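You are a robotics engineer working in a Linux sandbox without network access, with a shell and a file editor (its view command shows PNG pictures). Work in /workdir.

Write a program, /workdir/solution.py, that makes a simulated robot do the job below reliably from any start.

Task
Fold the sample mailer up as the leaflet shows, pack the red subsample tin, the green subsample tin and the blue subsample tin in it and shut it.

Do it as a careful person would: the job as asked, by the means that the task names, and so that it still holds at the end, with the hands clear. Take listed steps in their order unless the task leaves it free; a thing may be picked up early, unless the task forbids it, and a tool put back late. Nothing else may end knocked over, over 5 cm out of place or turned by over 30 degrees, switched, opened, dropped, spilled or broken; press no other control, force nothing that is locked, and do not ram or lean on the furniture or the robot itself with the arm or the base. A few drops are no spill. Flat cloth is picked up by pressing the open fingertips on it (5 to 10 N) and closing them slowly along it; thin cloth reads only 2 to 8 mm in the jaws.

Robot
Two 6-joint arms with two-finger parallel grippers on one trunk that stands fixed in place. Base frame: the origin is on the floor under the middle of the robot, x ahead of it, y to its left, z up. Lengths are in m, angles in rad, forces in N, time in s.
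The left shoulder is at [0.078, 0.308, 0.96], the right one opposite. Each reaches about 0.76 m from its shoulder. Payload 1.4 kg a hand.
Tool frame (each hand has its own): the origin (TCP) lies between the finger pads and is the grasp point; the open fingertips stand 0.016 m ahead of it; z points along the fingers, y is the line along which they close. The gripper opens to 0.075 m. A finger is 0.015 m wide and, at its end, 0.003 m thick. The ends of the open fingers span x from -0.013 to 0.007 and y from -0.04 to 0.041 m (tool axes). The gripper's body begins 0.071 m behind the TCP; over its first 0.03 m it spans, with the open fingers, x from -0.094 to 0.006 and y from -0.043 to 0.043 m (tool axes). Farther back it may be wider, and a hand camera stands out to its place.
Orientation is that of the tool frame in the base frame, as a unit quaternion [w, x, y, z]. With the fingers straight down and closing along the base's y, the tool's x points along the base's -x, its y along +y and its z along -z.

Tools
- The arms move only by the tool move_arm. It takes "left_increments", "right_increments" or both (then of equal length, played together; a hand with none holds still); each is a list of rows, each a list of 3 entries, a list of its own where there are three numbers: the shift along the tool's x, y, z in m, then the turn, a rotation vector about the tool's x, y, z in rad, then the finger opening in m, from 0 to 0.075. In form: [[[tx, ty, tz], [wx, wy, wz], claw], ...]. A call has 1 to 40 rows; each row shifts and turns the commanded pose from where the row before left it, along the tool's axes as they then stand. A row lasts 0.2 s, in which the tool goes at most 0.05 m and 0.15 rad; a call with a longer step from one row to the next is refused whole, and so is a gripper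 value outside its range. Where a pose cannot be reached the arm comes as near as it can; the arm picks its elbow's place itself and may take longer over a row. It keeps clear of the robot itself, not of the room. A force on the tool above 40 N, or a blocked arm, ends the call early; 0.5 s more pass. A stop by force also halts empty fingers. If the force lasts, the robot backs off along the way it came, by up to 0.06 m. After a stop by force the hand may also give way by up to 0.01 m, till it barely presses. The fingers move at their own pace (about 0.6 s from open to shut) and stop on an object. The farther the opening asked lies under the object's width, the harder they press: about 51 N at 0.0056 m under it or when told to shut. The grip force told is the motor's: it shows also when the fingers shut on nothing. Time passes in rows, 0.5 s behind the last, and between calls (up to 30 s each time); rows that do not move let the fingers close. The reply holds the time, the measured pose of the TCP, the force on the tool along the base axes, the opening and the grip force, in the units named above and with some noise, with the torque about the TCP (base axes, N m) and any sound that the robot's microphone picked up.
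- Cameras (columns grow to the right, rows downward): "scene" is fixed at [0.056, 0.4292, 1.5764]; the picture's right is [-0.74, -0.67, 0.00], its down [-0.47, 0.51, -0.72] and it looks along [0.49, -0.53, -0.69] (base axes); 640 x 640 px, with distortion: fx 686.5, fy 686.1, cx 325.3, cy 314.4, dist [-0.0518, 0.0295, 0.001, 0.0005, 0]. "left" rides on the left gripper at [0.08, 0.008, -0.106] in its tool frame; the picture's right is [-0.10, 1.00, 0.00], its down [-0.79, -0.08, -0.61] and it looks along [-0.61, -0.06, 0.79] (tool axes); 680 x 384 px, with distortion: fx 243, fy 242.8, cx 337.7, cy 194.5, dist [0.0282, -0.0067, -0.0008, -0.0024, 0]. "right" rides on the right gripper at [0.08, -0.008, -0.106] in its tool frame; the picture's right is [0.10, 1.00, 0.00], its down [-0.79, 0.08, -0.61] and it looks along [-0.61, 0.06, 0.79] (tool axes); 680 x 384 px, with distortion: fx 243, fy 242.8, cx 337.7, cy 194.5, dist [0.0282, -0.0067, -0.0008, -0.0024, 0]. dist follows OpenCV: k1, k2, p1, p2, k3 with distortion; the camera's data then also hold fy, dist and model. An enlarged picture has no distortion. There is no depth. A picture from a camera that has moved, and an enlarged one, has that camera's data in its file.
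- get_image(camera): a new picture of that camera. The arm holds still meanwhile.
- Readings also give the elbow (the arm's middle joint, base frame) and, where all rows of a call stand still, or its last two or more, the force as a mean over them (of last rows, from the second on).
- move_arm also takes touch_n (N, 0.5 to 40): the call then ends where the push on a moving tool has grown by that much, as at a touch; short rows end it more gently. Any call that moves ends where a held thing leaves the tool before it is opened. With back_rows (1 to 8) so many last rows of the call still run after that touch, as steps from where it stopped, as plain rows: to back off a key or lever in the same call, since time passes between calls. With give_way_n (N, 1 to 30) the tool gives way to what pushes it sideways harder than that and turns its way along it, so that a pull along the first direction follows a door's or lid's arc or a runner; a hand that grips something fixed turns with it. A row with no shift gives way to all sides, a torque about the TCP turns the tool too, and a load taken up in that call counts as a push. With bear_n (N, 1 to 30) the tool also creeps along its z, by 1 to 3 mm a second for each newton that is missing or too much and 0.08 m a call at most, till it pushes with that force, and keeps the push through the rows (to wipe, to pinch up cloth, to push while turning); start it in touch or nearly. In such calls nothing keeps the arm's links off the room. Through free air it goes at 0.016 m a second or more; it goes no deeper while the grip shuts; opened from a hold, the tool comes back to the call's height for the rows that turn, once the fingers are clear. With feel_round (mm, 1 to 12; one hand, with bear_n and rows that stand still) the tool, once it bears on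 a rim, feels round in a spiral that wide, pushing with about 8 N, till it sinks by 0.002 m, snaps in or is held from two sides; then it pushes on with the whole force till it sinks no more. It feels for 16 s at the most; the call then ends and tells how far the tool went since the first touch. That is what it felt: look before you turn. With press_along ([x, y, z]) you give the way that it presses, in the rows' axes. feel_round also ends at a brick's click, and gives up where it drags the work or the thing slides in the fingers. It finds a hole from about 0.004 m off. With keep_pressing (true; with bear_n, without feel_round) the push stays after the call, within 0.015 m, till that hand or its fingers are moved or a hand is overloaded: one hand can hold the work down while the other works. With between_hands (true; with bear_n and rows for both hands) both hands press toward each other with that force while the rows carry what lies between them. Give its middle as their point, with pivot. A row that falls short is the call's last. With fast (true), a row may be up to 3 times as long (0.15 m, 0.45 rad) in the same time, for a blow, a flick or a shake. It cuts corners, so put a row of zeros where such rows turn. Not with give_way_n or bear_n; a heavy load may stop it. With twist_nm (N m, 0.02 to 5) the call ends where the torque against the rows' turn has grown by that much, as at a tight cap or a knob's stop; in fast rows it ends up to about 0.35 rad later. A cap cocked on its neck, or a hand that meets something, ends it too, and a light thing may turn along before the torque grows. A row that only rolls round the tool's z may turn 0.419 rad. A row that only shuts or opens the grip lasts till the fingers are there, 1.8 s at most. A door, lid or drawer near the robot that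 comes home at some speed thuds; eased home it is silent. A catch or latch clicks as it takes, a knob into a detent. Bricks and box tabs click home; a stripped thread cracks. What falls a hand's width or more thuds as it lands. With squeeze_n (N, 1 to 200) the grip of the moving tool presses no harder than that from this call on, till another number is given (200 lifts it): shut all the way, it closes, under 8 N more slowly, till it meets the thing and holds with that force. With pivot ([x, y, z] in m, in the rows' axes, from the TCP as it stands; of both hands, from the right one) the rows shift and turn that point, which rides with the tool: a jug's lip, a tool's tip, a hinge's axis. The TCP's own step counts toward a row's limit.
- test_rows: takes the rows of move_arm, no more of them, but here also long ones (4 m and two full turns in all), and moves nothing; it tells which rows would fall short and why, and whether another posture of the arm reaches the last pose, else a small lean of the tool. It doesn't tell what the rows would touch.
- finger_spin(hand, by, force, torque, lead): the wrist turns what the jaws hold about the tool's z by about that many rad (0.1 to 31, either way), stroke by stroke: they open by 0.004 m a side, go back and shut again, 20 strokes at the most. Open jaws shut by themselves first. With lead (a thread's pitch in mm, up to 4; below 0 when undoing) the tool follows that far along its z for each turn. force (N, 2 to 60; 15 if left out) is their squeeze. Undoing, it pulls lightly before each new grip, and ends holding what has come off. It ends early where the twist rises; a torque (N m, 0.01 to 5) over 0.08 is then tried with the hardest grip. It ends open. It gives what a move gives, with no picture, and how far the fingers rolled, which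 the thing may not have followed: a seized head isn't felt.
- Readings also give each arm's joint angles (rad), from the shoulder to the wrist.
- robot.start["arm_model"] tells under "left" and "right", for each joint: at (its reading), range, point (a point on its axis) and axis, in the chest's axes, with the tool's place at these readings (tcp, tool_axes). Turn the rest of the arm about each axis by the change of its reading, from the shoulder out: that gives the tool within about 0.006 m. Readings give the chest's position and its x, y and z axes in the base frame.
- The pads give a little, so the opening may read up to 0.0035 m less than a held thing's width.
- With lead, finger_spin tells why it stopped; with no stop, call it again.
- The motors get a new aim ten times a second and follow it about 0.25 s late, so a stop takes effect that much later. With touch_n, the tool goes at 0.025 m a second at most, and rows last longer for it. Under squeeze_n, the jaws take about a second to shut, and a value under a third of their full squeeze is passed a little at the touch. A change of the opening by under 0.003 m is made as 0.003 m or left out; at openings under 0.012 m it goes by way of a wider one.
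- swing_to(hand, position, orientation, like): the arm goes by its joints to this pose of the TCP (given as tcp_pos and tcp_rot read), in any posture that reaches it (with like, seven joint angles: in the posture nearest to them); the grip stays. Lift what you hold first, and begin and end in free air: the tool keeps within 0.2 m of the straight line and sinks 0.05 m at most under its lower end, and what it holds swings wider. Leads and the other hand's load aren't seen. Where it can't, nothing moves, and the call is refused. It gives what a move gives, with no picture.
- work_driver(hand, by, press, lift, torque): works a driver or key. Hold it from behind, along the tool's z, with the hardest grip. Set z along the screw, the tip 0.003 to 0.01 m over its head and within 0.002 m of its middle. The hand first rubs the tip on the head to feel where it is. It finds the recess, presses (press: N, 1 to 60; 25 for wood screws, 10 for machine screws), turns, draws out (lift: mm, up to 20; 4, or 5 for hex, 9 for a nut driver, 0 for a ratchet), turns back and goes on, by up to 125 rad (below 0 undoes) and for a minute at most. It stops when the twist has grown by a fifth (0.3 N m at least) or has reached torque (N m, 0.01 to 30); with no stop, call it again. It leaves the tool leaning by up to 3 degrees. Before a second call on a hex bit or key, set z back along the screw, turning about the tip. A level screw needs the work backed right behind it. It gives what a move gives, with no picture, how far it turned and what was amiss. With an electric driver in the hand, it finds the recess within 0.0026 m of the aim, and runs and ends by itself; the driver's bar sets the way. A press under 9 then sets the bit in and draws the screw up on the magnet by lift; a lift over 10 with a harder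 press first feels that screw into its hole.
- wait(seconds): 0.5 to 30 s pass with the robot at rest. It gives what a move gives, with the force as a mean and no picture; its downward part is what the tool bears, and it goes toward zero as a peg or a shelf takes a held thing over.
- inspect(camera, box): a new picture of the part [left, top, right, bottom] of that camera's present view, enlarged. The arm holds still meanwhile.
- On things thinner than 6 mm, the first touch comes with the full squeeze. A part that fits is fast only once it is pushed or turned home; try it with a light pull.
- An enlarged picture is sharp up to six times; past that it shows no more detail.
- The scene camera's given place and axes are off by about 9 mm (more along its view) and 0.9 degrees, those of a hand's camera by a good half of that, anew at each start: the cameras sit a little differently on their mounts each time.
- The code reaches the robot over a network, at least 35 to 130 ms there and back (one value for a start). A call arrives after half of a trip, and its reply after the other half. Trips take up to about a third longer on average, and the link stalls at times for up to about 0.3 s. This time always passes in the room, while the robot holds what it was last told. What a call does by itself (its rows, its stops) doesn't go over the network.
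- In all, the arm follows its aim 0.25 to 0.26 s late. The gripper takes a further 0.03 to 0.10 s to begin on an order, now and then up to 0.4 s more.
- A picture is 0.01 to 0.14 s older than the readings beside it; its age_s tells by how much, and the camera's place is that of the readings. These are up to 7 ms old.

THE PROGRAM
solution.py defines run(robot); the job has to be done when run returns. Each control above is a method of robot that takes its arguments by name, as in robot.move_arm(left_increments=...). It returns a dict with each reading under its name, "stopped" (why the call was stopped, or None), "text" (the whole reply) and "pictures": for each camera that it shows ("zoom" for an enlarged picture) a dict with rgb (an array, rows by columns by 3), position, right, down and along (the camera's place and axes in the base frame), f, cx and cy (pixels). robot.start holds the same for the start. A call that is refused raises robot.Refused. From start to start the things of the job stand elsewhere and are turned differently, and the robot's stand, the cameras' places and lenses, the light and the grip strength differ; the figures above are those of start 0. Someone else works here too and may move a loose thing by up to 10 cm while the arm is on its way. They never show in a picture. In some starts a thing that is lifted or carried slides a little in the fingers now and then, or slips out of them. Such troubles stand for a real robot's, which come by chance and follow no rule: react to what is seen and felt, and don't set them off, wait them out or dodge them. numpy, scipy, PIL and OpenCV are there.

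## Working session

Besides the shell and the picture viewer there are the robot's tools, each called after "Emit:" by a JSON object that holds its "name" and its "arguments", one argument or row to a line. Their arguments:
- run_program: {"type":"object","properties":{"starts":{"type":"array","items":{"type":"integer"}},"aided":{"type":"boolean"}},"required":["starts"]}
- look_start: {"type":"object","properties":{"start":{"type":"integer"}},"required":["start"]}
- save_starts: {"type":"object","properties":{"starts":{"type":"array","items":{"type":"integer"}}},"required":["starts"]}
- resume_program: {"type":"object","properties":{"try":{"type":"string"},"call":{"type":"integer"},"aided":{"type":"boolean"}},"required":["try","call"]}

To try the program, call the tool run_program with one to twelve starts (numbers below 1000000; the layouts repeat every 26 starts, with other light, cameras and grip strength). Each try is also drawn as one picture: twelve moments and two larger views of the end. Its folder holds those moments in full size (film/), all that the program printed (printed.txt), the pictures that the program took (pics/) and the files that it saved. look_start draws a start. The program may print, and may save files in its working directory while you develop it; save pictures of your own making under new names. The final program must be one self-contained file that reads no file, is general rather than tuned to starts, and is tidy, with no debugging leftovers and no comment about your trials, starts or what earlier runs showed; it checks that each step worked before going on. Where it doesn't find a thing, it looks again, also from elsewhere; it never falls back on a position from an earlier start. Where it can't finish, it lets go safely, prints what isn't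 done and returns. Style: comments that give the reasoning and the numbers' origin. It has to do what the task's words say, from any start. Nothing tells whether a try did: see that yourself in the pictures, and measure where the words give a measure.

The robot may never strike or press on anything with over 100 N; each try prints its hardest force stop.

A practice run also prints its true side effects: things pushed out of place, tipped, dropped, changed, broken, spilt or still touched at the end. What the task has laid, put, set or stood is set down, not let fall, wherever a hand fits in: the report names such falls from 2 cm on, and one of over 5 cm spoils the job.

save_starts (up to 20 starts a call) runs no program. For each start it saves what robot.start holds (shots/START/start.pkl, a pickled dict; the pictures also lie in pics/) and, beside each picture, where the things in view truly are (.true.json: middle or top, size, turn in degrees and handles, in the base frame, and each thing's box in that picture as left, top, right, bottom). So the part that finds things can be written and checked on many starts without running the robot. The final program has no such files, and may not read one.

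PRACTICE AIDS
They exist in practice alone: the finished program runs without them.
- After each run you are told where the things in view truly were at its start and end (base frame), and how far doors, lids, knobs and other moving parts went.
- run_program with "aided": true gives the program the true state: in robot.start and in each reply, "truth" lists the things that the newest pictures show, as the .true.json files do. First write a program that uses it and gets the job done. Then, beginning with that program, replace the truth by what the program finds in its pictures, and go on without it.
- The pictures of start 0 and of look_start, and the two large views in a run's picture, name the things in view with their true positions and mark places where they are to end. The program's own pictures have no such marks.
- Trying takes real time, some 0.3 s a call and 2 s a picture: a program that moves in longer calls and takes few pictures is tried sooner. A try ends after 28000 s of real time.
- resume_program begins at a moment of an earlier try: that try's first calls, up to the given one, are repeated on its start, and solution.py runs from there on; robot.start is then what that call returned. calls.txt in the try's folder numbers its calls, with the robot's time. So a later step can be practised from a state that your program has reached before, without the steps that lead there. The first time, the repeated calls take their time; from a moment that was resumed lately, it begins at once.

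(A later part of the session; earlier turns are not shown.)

View /workdir/v/m.png

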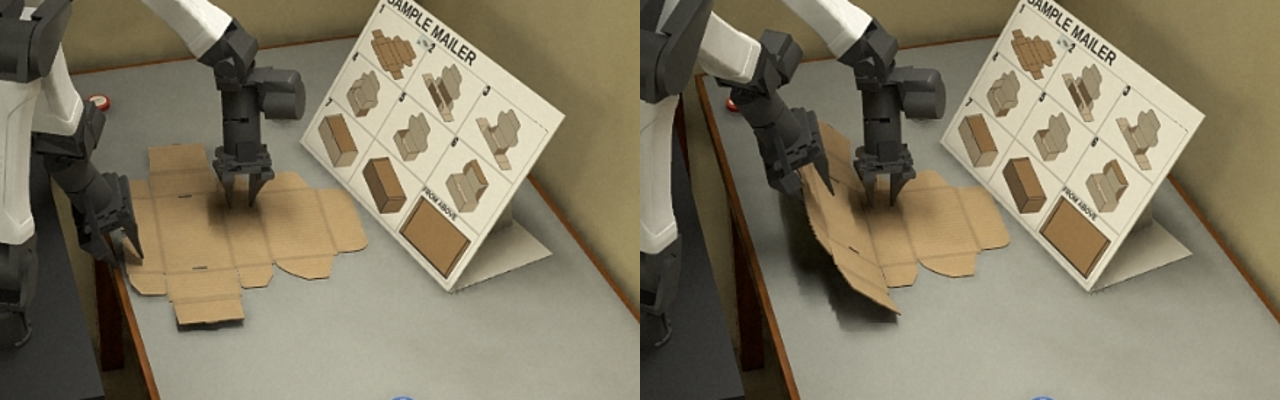

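```bash
cd /workdir && cat e.py && cat mk.sh && wc -l src/*.py && cat src/f_job.py
```

```text
def run(robot):
    s=resume(robot,'148_start143',170)
    s.STRICT=True
    s.trace(7,22,('scene','right'))
    s.attempt('x',s.crack_back)
cat src/a_arm.py src/b_cal.py src/c_mailer.py src/d_see.py src/e_hands.py src/f_job.py src/dev.py e.py > solution.py
   416 src/a_arm.py
   258 src/b_cal.py
   123 src/c_mailer.py
   370 src/d_see.py
   197 src/dev.py
   745 src/e_hands.py
   506 src/f_job.py
  2615 total


# ---------------------------------------------------------------- the job

TRIES = 10                  # so often a step is tried: a tin may slip out time and again
SLOTS = (-48, 0, 48)        # where the tins stand along the box (mm); beyond 55 a wing would land on them
# Spins and leans, away from the box, at which a hand that touches a tin's lid clears the table by 13 mm.
DRAGS = [(0, 38, 0), (0, 38, -25), (0, 20, -38), (0, 50, -20), (45, 38, -25), (-45, 38, -25), (90, 38, 0), (90, 30, -30)]


def in_work_room(home, point):
    """Whether a tin at this point would be in the way of the flat blank or of a hand working low beside it."""
    u, v, _ = home.flat("base", point)
    return abs(u) < 175 and v < 295 or abs(u) < 205 and v < 230 or abs(u) < 335 and v < 125


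class Job(Folder):
    def __init__(self, robot):
        super().__init__(robot)
        self.flat_home = None   # where the blank is to lie
        self.tins = {}          # colour: where it stands
        self.batches = []       # calibration pictures
        self.tuned = False
        self.random = np.random.default_rng(0)      # for the poses from which they are taken
        self.table = None       # what else stands on the table
        self.tries = Counter()  # how often each step has been tried

    # -- finding things

    def viewpoints(self):
        """Take the hands to the places from which they see the table, one at each turn: their
        stations, then high over their sides, then leaning forward, and last looking into the box."""
        self.stand_back(*HANDS)
        yield
        for aim in (lambda side: Aim([0.36, -0.3 * side, TABLE + 0.2], DOWN, 0.075),
                    lambda side: Aim([0.41, -0.3 * side, TABLE + 0.2], rot("y", -25) @ DOWN, 0.075),
                    lambda side: Aim(self.home.at(side * 170, -10, 160), self.home.hand(side * 90, side * 10), 0.075)):
            self.rig.travel({hand: aim(arm.side) for hand, arm in self.arms.items()}, hold=1)
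            yield

    def survey(self):
        """Find the blank, calibrate the arms roughly against it, and choose where to fold it."""
        sights = [self.see(hand) for hand in HANDS]
        for _ in self.viewpoints():
            sights += [self.see(hand) for hand in HANDS]
            self.learn_colours(sights)
            self.mailer = find_flat(map(self.evidence, sights), self.home, 0.3, 180)
            if self.mailer:
                break
        else:
            raise Trouble("the flat mailer is not seen")
        self.calibrate(4)
        for sight in sights:
            sight.update()
        sights += self.batches[-1]["sights"]
        self.find_tins()
        self.table = TableMap(map(self.evidence, sights), self.mailer, self.tins.values())
        self.edge = front_edge(map(self.evidence, sights))
        # The arms work best on a mailer 0.42 m out, but its base has to lie on the table.
        self.home = Mailer([max(0.42, self.edge + 0.058), -0.03, TABLE], -96 if self.edge < 0.36 else -92)
        # While it is flat, it may have to stay nearer, for the leaflet. And a finger that closes on
        # the front wall's edge must not catch the table's edge just before it.
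        for nearer in (0, -10, 10, 20, 30, 40, 45):
            self.flat_home = Mailer(self.home.centre - [nearer / 1000, 0, 0], self.home.yaw)
            if (not -0.008 < self.flat_home.at(35, -109.3, 0)[0] - self.edge < 0.022
                    and all(self.table.bare(self.flat_home.at(u, v, 0), 0.018) for u, v in ((-62, 250), (0, 254), (62, 250)))):
                break

    def calibrate(self, count):
        """Calibrate both arms from pictures of the flat blank, so many for each hand."""
        blank, batch = self.mailer, dict(centre=self.mailer.centre, yaw=self.mailer.yaw, sights=[])

        def take(hand):
            sight = self.see(hand)
            rough = find_flat([self.evidence(sight)], blank, 0.1, 15) or blank
            seen = measure_against_blank(sight, self.grey[hand], blank, rough)
            batch["sights"] += [sight] * (seen is not None)
            return seen

        def from_stations():
            self.rig.travel({hand: self.station(hand) for hand in HANDS}, hold=4)     # a picture is older than its readings
            return [take(hand) for hand in HANDS]

        before = from_stations()
        for hand, arm in self.arms.items():
            taken = [sight.q for past in self.batches for sight in past["sights"] if sight.arm is arm]
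            self.rig.travel({OTHER[hand]: Aim([0.32, 0.36 * arm.side, 0.92], DOWN, 0.0)})
            for aim in calibration_aims(arm, blank.at(*MIDDLE), count, taken, self.random):
                self.rig.travel({hand: aim}, hold=4)
                take(hand)
        moved = [np.linalg.norm(a - b) for a, b in zip(before, from_stations()) if a is not None and b is not None]
        if min(moved, default=1) > 0.005 or any(sum(sight.arm is arm for sight in batch["sights"]) < count
                                                for arm in self.arms.values()):
            raise Trouble("the blank did not lie still to be measured")
        self.batches.append(batch)
        calibrate(self.arms, self.batches)
        for batch in self.batches:      # a sound picture misses by 2 of its spreads at most
            batch["sights"] = [sight for sight in batch["sights"] if sight.miss < 5]
        calibrate(self.arms, self.batches)
        self.mailer = Mailer(batch["centre"], batch["yaw"])
        self.learn_colours(batch["sights"])

    def learn_colours(self, sights):
        self.grey = {hand: table_tint([sight.view for sight in sights if sight.arm.hand == hand]) for hand in HANDS}

    def tune(self):
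        self.calibrate(6)
        self.tuned = True
        self.find_tins()

    def tin_at(self, colour, hand, guess):
        """Where an enlarged picture shows a tin near the guess, and how surely. A whole ring scores 0.8
        and more. A part of one, which a loop of cord may be too, counts as much where the tin was expected."""
        point, plain = tin_near(self.evidence(self.see(hand, round_tin(guess))), colour, guess)
        return plain + 0.18 * (colour in self.tins and np.linalg.norm(point - self.tins[colour]) < 0.03), point

    def find_tins(self, colours=COLOURS):
        """Try every patch of a tin's colour, those seen from nearest first."""
        best = {colour: (0, None) for colour in colours}
        for _ in self.viewpoints():
            seen = {hand: self.evidence(self.see(hand)) for hand in HANDS}
            for colour in colours:
                guesses = [(hand, guess) for hand in HANDS for guess in tin_guesses(seen[hand], colour)[:3]]
                for hand, guess in sorted(guesses, key=lambda pair: np.linalg.norm(seen[pair[0]].view.place - pair[1])):
                    if best[colour][0] < 0.8:
                        found = self.tin_at(colour, hand, guess + CARD * UP * self.in_box(guess))
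                        best[colour] = max(best[colour], found, key=lambda each: each[0])
            if min(sure for sure, _ in best.values()) >= 0.8:
                break
        for colour, (sure, point) in best.items():
            if sure < 0.62:
                raise Trouble(f"the {colour} tin is not seen")
            self.tins[colour] = point

    def find_mailer(self):
        for _ in self.viewpoints():
            with suppress(Trouble):
                return self.look(stay=HANDS)
        raise Trouble("the mailer is not seen")

    def look_round(self):
        self.look()
        self.find_tins()

    # -- setting out

    def way_home(self):
        """The poses through which the blank is slid. A long turn is made near the table's edge, clear of the leaflet."""
        if abs(wrap(self.flat_home.yaw - self.mailer.yaw)) < 25:
            return [self.flat_home]
        middle = np.r_[self.edge + 0.15, self.flat_home.at(*MIDDLE)[1:]]
        ends = [Mailer(middle - rot("z", yaw) @ MIDDLE / 1000, yaw) for yaw in (self.mailer.yaw, self.flat_home.yaw)]
        return ends[int(np.linalg.norm(self.mailer.at(*MIDDLE) - middle) < 0.03):] + [self.flat_home]

    def at_home(self, leeway=1):
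        u, v, _ = self.flat_home.flat("base", self.mailer.centre)
        return max(abs(u) / 15, abs(v) / 7, abs(wrap(self.mailer.yaw - self.flat_home.yaw)) / 2.5) < leeway

    def slide_home(self):
        for _ in range(4):
            if not self.at_home():
                self.slide(self.way_home()[0])

    def in_the_way(self, point):
        poses = [self.mailer] + self.way_home()
        swept = np.concatenate([a.toward(b, share).corners() for a, b in zip(poses, poses[1:])
                                for share in np.linspace(0, 1, 12)])
        hull = cv2.convexHull((swept[:, :2] * 1000).astype(np.float32))
        return in_work_room(self.home, point) or cv2.pointPolygonTest(hull, tuple(point[:2] * 1000), True) > -36

    # -- tins

    def hand_for(self, point):
        return "left" if point[1] > self.home.centre[1] else "right"

    def tin_grip(self, hand, point, least=6):
        """The aim that grips a tin, leaning toward the shoulder no more than the reach asks for, and that lean."""
        arm = self.arms[hand]
        for lean in range(least, 47, 4):    # at more than 46 degrees the camera would meet the table
            axes = arm.leaning_back(point, lean)
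            grip = Aim(np.r_[point[:2], TABLE + 0.01] + 0.003 * axes[:, 2], axes, 0.072)
            if arm.reaches([grip.shifted(0.04 * UP), grip], elbow=0.8):
                return grip, lean
        return None, 90

    def drag_tin(self, colour, hand, touch, way, way_in, way_out):
        """Press the shut fingertips on a tin's lid and slide it along."""
        self.stand_back(OTHER[hand])
        self.rig.travel({hand: way_in[0]})
        self.rig.move({hand: [*way_in[1:], touch.shifted(0.006 * UP)]})
        self.rig.settle(hand)
        self.rig.move({hand: [touch, touch.but(push=-5 * UP)]}, step=0.005)
        self.rig.follow(hand, [touch.shifted(way).but(push=-5 * UP + 1.5 * unit(way))], most=3, within=0.003, step=0.008)
        self.rig.move({hand: [touch.shifted(way), touch.shifted(way + 0.01 * UP), *way_out]})
        self.tins[colour] = self.tins[colour] + way
        self.look_round()

    def draw_in(self, colour, hand):
        """Fetch a tin that stands too far to be gripped. With its camera aside the hand can lean further."""
        arm, point = self.arms[hand], self.tins[colour]
        inward = (arm.foot - point) * [1, 1, 0]
        way = inward * (1 - 0.635 / np.linalg.norm(inward))
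        stretches = ((46, 0), (52, 0), (58, 0), (58, 0.006), (64, 0.006), (64, 0.012), (70, 0.014))
        for elbow, (lean, short) in [(0.75, each) for each in stretches] + [(0, stretches[-1])]:
            touch = Aim(point + short * unit(inward) + (TIN_TOP + 0.002) * UP,
                        arm.leaning_back(point, lean) @ rot("z", -arm.side * 90), 0)
            above = touch.shifted(0.025 * UP + 0.02 * unit(inward))
            if arm.reaches([above, touch], 0.045, elbow):
                clear = touch.shifted(0.05 * UP + way)
                return self.drag_tin(colour, hand, touch, way, [clear, above], [clear])
        raise Trouble(f"the {colour} tin stands out of reach")

    def draw_clear(self, colour, hand):
        """Fetch a tin that stands too close to the box to be gripped, by the way that leaves the hand most room."""
        mailer, arm, point = self.mailer, self.arms[hand], self.tins[colour]
        v, choices = mailer.flat("base", point)[1], []
        ends = [mailer.at(arm.side * 245, along, 0) for along in (np.clip(v, -20, 170), v, 70, 170, -20)]
        for end, (spin, lean_u, lean_v) in itertools.product([end for end in ends if self.room_for(colour, end)], DRAGS):
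            touch = Aim(point + (TIN_TOP + 0.002) * UP, mailer.hand(arm.side * spin, arm.side * lean_u, lean_v), 0)
            path = [touch.shifted(end - point + 0.05 * UP), touch.shifted(0.02 * UP), touch, touch.shifted(end - point)]
            if arm.reaches(path, elbow=0.6):
                choices.append((min(clearance(mailer, [self.station(hand), *path]), 0.015), end, path))
        gap, end, path = max(choices, key=lambda choice: choice[0], default=(0, None, None))
        if gap < 0.004:
            raise Trouble(f"no hand gets at the {colour} tin beside the box")
        self.drag_tin(colour, hand, path[2], end - point, path[:2], path[:1])

    def seat_tin(self, colour, hand):
        """Slide a tin that is in the box, but not in a slot, to the nearest free one."""
        mailer, side, point = self.mailer, self.arms[hand].side, self.tins[colour]
        u, _, _ = mailer.flat("base", point)
        way = mailer.at(min(self.free_slots(colour), key=lambda slot: abs(slot - u)), 2, 2.8) - point
        touch = Aim(point + (TIN_TOP + 0.001) * UP, mailer.hand(side * 90, side * 12), 0)
        outside = touch.but(tip=mailer.at(side * 190, -25, 95))
        self.drag_tin(colour, hand, touch, way, [outside, touch.shifted(0.06 * UP), touch.shifted(0.02 * UP)],
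                      [touch.shifted(way + 0.06 * UP), outside])

    def pick_tin(self, colour, least_lean=6):
        """Grip a tin. It may have been moved, so the hand looks again from just above it.

        Returns the hand, the aim at which it truly has the tin, and its lean.
        """
        point = self.tins[colour]
        hand = self.hand_for(point)
        arm, (grip, lean) = self.arms[hand], self.tin_grip(hand, point, least_lean)
        if grip is None:
            raise Trouble(f"the {colour} tin stands out of reach")
        self.stand_back(OTHER[hand])
        self.rig.travel({hand: grip.shifted(0.04 * UP)})
        self.rig.settle(hand)
        sure, seen = self.tin_at(colour, hand, point)
        if sure < 0.8 or np.linalg.norm(seen - point) > 0.015:
            raise Trouble(f"the {colour} tin is not where it was")
        self.tins[colour], grip = seen, grip.shifted(seen - point)
        self.rig.move({hand: [grip.shifted(0.025 * UP), grip.shifted(0.008 * UP)]}, step=0.015)
        self.rig.settle(hand)
        self.rig.move({hand: grip}, step=0.004)
        self.rig.settle(hand)
        self.rig.jaws(hand, 0.046, 1)
        self.rig.jaws(hand, 0, 4, squeeze_n=30)
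        if not 0.036 < arm.width < 0.045:
            raise Trouble(f"the {colour} tin is not in the fingers")
        miss = (arm.tip - grip.tip) @ grip.axes * [1, 0, 1]     # across the jaws the tin has centred itself
        return hand, grip.but(opening=0).shifted(grip.axes @ miss), lean

    def carry(self, hand, path, **options):
        """Take a held tin along a path. After a stop it goes on, unless the tin has slipped out."""
        arm = self.arms[hand]
        for _ in range(4):
            try:
                stop = self.rig.move({hand: path}, **options)
            except Trouble as trouble:
                stop = trouble
            if arm.width < 0.036:
                raise Trouble("a tin slipped out of the fingers")
            if not stop:
                return
            path = path[int(np.argmin([np.linalg.norm(aim.tip - arm.tip) for aim in path])):]
        raise Trouble("a tin cannot be carried on")

    def room_for(self, colour, spot):
        """Whether a spot is bare table, with room for the fingers between a tin there and the others."""
        return (spot[0] > self.edge + 0.04 and self.table.bare(spot, 0.045)
                and all(np.linalg.norm(spot - tin) > 0.085 for other, tin in self.tins.items() if other != colour))

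    def spare_spot(self, colour):
        """The nearest bare spot of the table that is out of the way and in easy reach."""
        point = self.tins[colour]
        hand = self.hand_for(point)
        spots = [np.array([x, y, TABLE]) for x in np.arange(self.edge + 0.06, 0.66, 0.02)
                 for y in np.arange(-0.52, 0.37, 0.02)]
        for spot in sorted(spots, key=lambda spot: np.linalg.norm(spot - point)):
            if (self.hand_for(spot) == hand and np.linalg.norm((spot - self.arms[hand].foot)[:2]) < 0.56
                    and not any(self.in_the_way(spot + [dx, dy, 0]) for dx in (-0.01, 0.01) for dy in (-0.01, 0.01))
                    and self.room_for(colour, spot)):
                return spot
        raise Trouble(f"there is no room to put the {colour} tin aside")

    def well_placed(self, colour):
        point = self.tins[colour]
        return not self.in_the_way(point) and self.tin_grip(self.hand_for(point), point)[1] <= 26

    def put_down(self, hand, down):
        self.carry(hand, [down.shifted(0.008 * UP), down], step=0.005)
        self.rig.jaws(hand, 0.06, 2, squeeze_n=200)
        self.rig.move({hand: down.but(opening=0.065).shifted(0.045 * UP)})

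    def put_aside(self, colour):
        hand = self.hand_for(self.tins[colour])
        if self.tin_grip(hand, self.tins[colour])[0] is None:
            return self.draw_in(colour, hand)
        spot = self.spare_spot(colour)
        hand, grip, lean = self.pick_tin(colour, self.tin_grip(self.hand_for(spot), spot)[1])
        down = Aim(grip.tip + spot - self.tins[colour], self.arms[hand].leaning_back(spot, lean), 0)
        self.carry(hand, [grip.shifted(0.028 * UP), down.shifted(0.028 * UP)])
        self.put_down(hand, down)
        self.tins[colour] = spot
        self.find_tins([colour])

    def in_box(self, point):
        u, v, _ = self.mailer.flat("base", point)
        return bool(self.latched) and abs(u) < 85 and abs(v) < 48

    def packed(self, colour):
        """Whether a tin stands in a slot, where the wings and the tuck flap pass it."""
        u, v, _ = self.mailer.flat("base", self.tins[colour])
        return self.in_box(self.tins[colour]) and min(abs(u - slot) for slot in SLOTS) < 7 and v > -14

    def free_slots(self, colour):
        """The slots that the other tins leave to this one, each shifted off a neighbour that crowds it."""
        others = [self.mailer.flat("base", point)[0] for other, point in self.tins.items()
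                  if other != colour and self.in_box(point)]

        def room(u):
            return min([abs(u - other) for other in others] + [SLOTS[-1]])

        return [max(range(slot - 3, slot + 4), key=lambda u: room(u) - 0.1 * abs(u - slot))
                for slot in SLOTS if room(slot) > 22]

    def pack(self, colour):
        """Do what brings a tin nearer to its place in the box."""
        self.let_go()
        point = self.tins[colour]
        hand = self.hand_for(point)
        grip, lean = self.tin_grip(hand, point)
        if np.linalg.norm(self.mailer.centre - self.home.centre) > 0.03 or abs(self.mailer.yaw - self.home.yaw) > 8:
            self.hold_wall(self.hand_for(self.mailer.centre))
            self.let_go()
            self.find_tins()
        elif self.in_box(point):
            self.seat_tin(colour, hand)
        elif grip and clearance(self.mailer, [self.station(hand), grip.shifted(0.04 * UP), grip]) < 0.012:
            self.draw_clear(colour, hand)
        elif lean > 26:     # leaning further, the hand would not get over the box's side
            self.put_aside(colour)
        else:
            self.set_in(colour)

    def set_in(self, colour):
        """Set a tin down in the box. Each hand fills its slots from the farthest, so no tin passes over another."""
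        hand, grip, lean = self.pick_tin(colour)
        arm = self.arms[hand]
        mailer, side = self.look(stay=[hand]), arm.side
        waiting = sum(not self.in_box(point) and self.hand_for(point) == hand for point in self.tins.values())
        slot = self.free_slots(colour)[::-side][:waiting][-1]
        axes, held = mailer.hand(side * 90, side * lean), (grip.tip - self.tins[colour]) @ grip.axes

        def over(u, v, z, opening=0.0):
            return Aim(mailer.at(u, v, z) + axes @ held, axes, opening)

        # Round the lid's wing before the hand turns, and low for as long as can be, lest the tin slip out.
        u, v, _ = mailer.flat("base", grip.tip)
        corners = [mailer.at(side * max(side * u, 235), v, 42), mailer.at(side * 235, -30, 42)]
        way = [grip.shifted(0.032 * UP), *(Aim(tip, arm.leaning_back(tip, lean), 0) for tip in corners),
               over(side * 195, -25, 48), over(side * 160, -20, 86), over(slot, -10, 80), over(slot, -4, 45),
               over(slot, 0, 27)]
        self.carry(hand, way)
        for z in (10, 3.5):
            self.rig.settle(hand)
            self.carry(hand, [over(slot, 0, z)], step=0.008)
        if arm.tip[2] > arm.aim.tip[2] + 0.011:
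            self.carry(hand, way[::-1])
            self.put_down(hand, grip)
            raise Trouble(f"the {colour} tin came down on something")
        self.rig.settle(hand)
        self.rig.jaws(hand, 0.047, 2, squeeze_n=200)
        self.rig.move({hand: [over(slot, 0, 30, 0.047), over(slot, -10, 74, 0.047), over(side * 190, -25, 95, 0.05)]})
        self.tins[colour] = mailer.at(slot, 0, 2.8)
        self.look_round()

    # -- the whole job

    def stages(self):
        """Per stage its steps: what is to be done, whether it is, and the move that does it."""
        def past(name, degrees):
            return lambda: self.mailer.angles[name] >= degrees

        def step(what, done, move, *arguments):
            return what, done, lambda: move(*arguments)

        def once(what, move, *arguments, done=lambda: True):
            return step(what, lambda: self.tries[what] and done(), move, *arguments)

        def tipped(hand):
            return lambda: self.mailer.rolled(hand) >= 7

        def ear_steps(hand, walls=("back", "front"), degrees=68):
            # Once the side wall stands, it keeps the ears in.
            return [step(f"fold the {hand} {wall} ear in",
                         lambda name=f"{hand} {wall} ear": past(name, degrees)() or past(f"{hand} outer", 38)(),
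                         self.fold_ear, hand, wall) for wall in walls]

        def side_steps(hand):
            return ear_steps(hand, degrees=55) + [
                step(f"raise the {hand} side wall", past(f"{hand} outer", 38), self.raise_side, hand),
                step("stand the back wall up", lambda: self.latched or past("back", 81)(), self.poke_back, hand),
                step(f"roll the {hand} inner wall down till it clicks", lambda: hand in self.latched, self.roll_side, hand)]

        def wing_steps(hand):
            return [step(f"crease the {hand} wing", past(f"{hand} wing", 40), self.crack_wing, hand),
                    step(f"fold the {hand} wing in", past(f"{hand} wing", 91), self.fold_wing, hand)]

        def back_wall_up():
            # With its ears folded it can no longer be overbent, so a first result under 84 degrees is bettered.
            return past("back", 90 - 6 * self.tries["raise the back wall"])()

        return [
            [step("find the mailer and the tins", lambda: self.edge is not None, self.survey)],
            [*(step(f"put the {colour} tin aside", lambda colour=colour: self.well_placed(colour), self.put_aside, colour)
               for colour in COLOURS),
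             step("slide the blank within reach", self.at_home, self.slide_home),
             step("calibrate the arms", lambda: self.tuned, self.tune)],
            [step("slide the blank back", lambda: self.at_home(3), self.slide_home),
             *(step(f"crease the {hand} side flap", tipped(hand), self.pry_side, hand) for hand in HANDS)],
            [step("crease the front wall", past("front", 4), self.pry_front),
             step("crease the back wall", past("back", 20), self.crack_back),
             step("raise the front wall", past("front", 40), self.raise_front),
             step("raise the back wall", back_wall_up, self.raise_back)],
            ear_steps("right"), ear_steps("left"), side_steps("left"), side_steps("right"),
            [step("open the lid wide", lambda: self.mailer.angles["lid"] < -10, self.bend_lid_back, "right"),
             *(once(f"press the {hand} wall's top flat", self.press_rim, hand) for hand in HANDS)],
            [step(f"pack the {colour} tin", lambda colour=colour: self.packed(colour), self.pack, colour)
             for colour in COLOURS],
            wing_steps("right"), wing_steps("left"),
            [step("fold the tuck flap", past("tuck", 40), self.crack_tuck, "left")],
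            # By itself the lid rests at 52 degrees at most: lower down, its hidden tuck flap is holding it.
            [step("crease the lid", past("lid", 26), self.crease_lid),
             step("put the tuck flap inside the front wall", past("lid", 58), self.tuck_in),
             once("press the lid shut", self.press_lid, done=past("lid", 87))]]

    def work_through(self, steps):
        """Do the first step that is not done, and look again, till all are done."""
        while True:
            what, _, move = next((step for step in steps if not step[1]()), (None,) * 3)
            if what is None:
                return
            if self.tries[what] == TRIES:
                raise Trouble(f"cannot {what}")
            if self.edge is not None and self.mailer.centre[0] < self.edge + 0.015:
                raise Trouble("the mailer has slid to the table's edge")
            self.tries[what] += 1
            self.attempt(what, move)

    def attempt(self, what, move):
        """Make a move. After a mishap let go, and find again whatever may have been shifted."""
        try:
            move()
        except (Trouble, self.robot.Refused):
            self.make_safe()
            if self.edge is not None:
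                self.insist(self.find_mailer)
            if "tin" in what.split():
                self.insist(self.find_tins)

    def insist(self, search):
        """A search that fails, or whose hands are stopped on their way, is made up to three times."""
        for _ in range(2):
            with suppress(Trouble, self.robot.Refused):
                return search()
            self.back_off()
        return search()

    def make_safe(self):
        """Set down a tin that is still in the fingers, and take both hands off the work."""
        for hand, arm in self.arms.items():
            if arm.aim.opening == 0 and 0.036 < arm.width < 0.045:
                with suppress(Trouble, self.robot.Refused):
                    self.rig.move({hand: arm.aim.but(tip=[*arm.aim.tip[:2], TABLE + 0.012])}, step=0.01, touch_n=10)
        self.back_off()


def run(robot):
    job = Job(robot)
    stages = job.stages()
    for number, steps in enumerate(stages):
        try:
            job.work_through(steps)
        except (Trouble, robot.Refused) as trouble:
            job.make_safe()
            with suppress(Trouble, robot.Refused):
                job.stand_back(*HANDS)
            undone = [what for what, done, _ in steps if not done()]
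            undone += [what for later in stages[number + 1:] for what, _, _ in later]
            print(f"Stopped: {trouble}. Not done: {'; '.join(dict.fromkeys(undone))}.")
            return
    print("The mailer is folded, packed and shut.")
```

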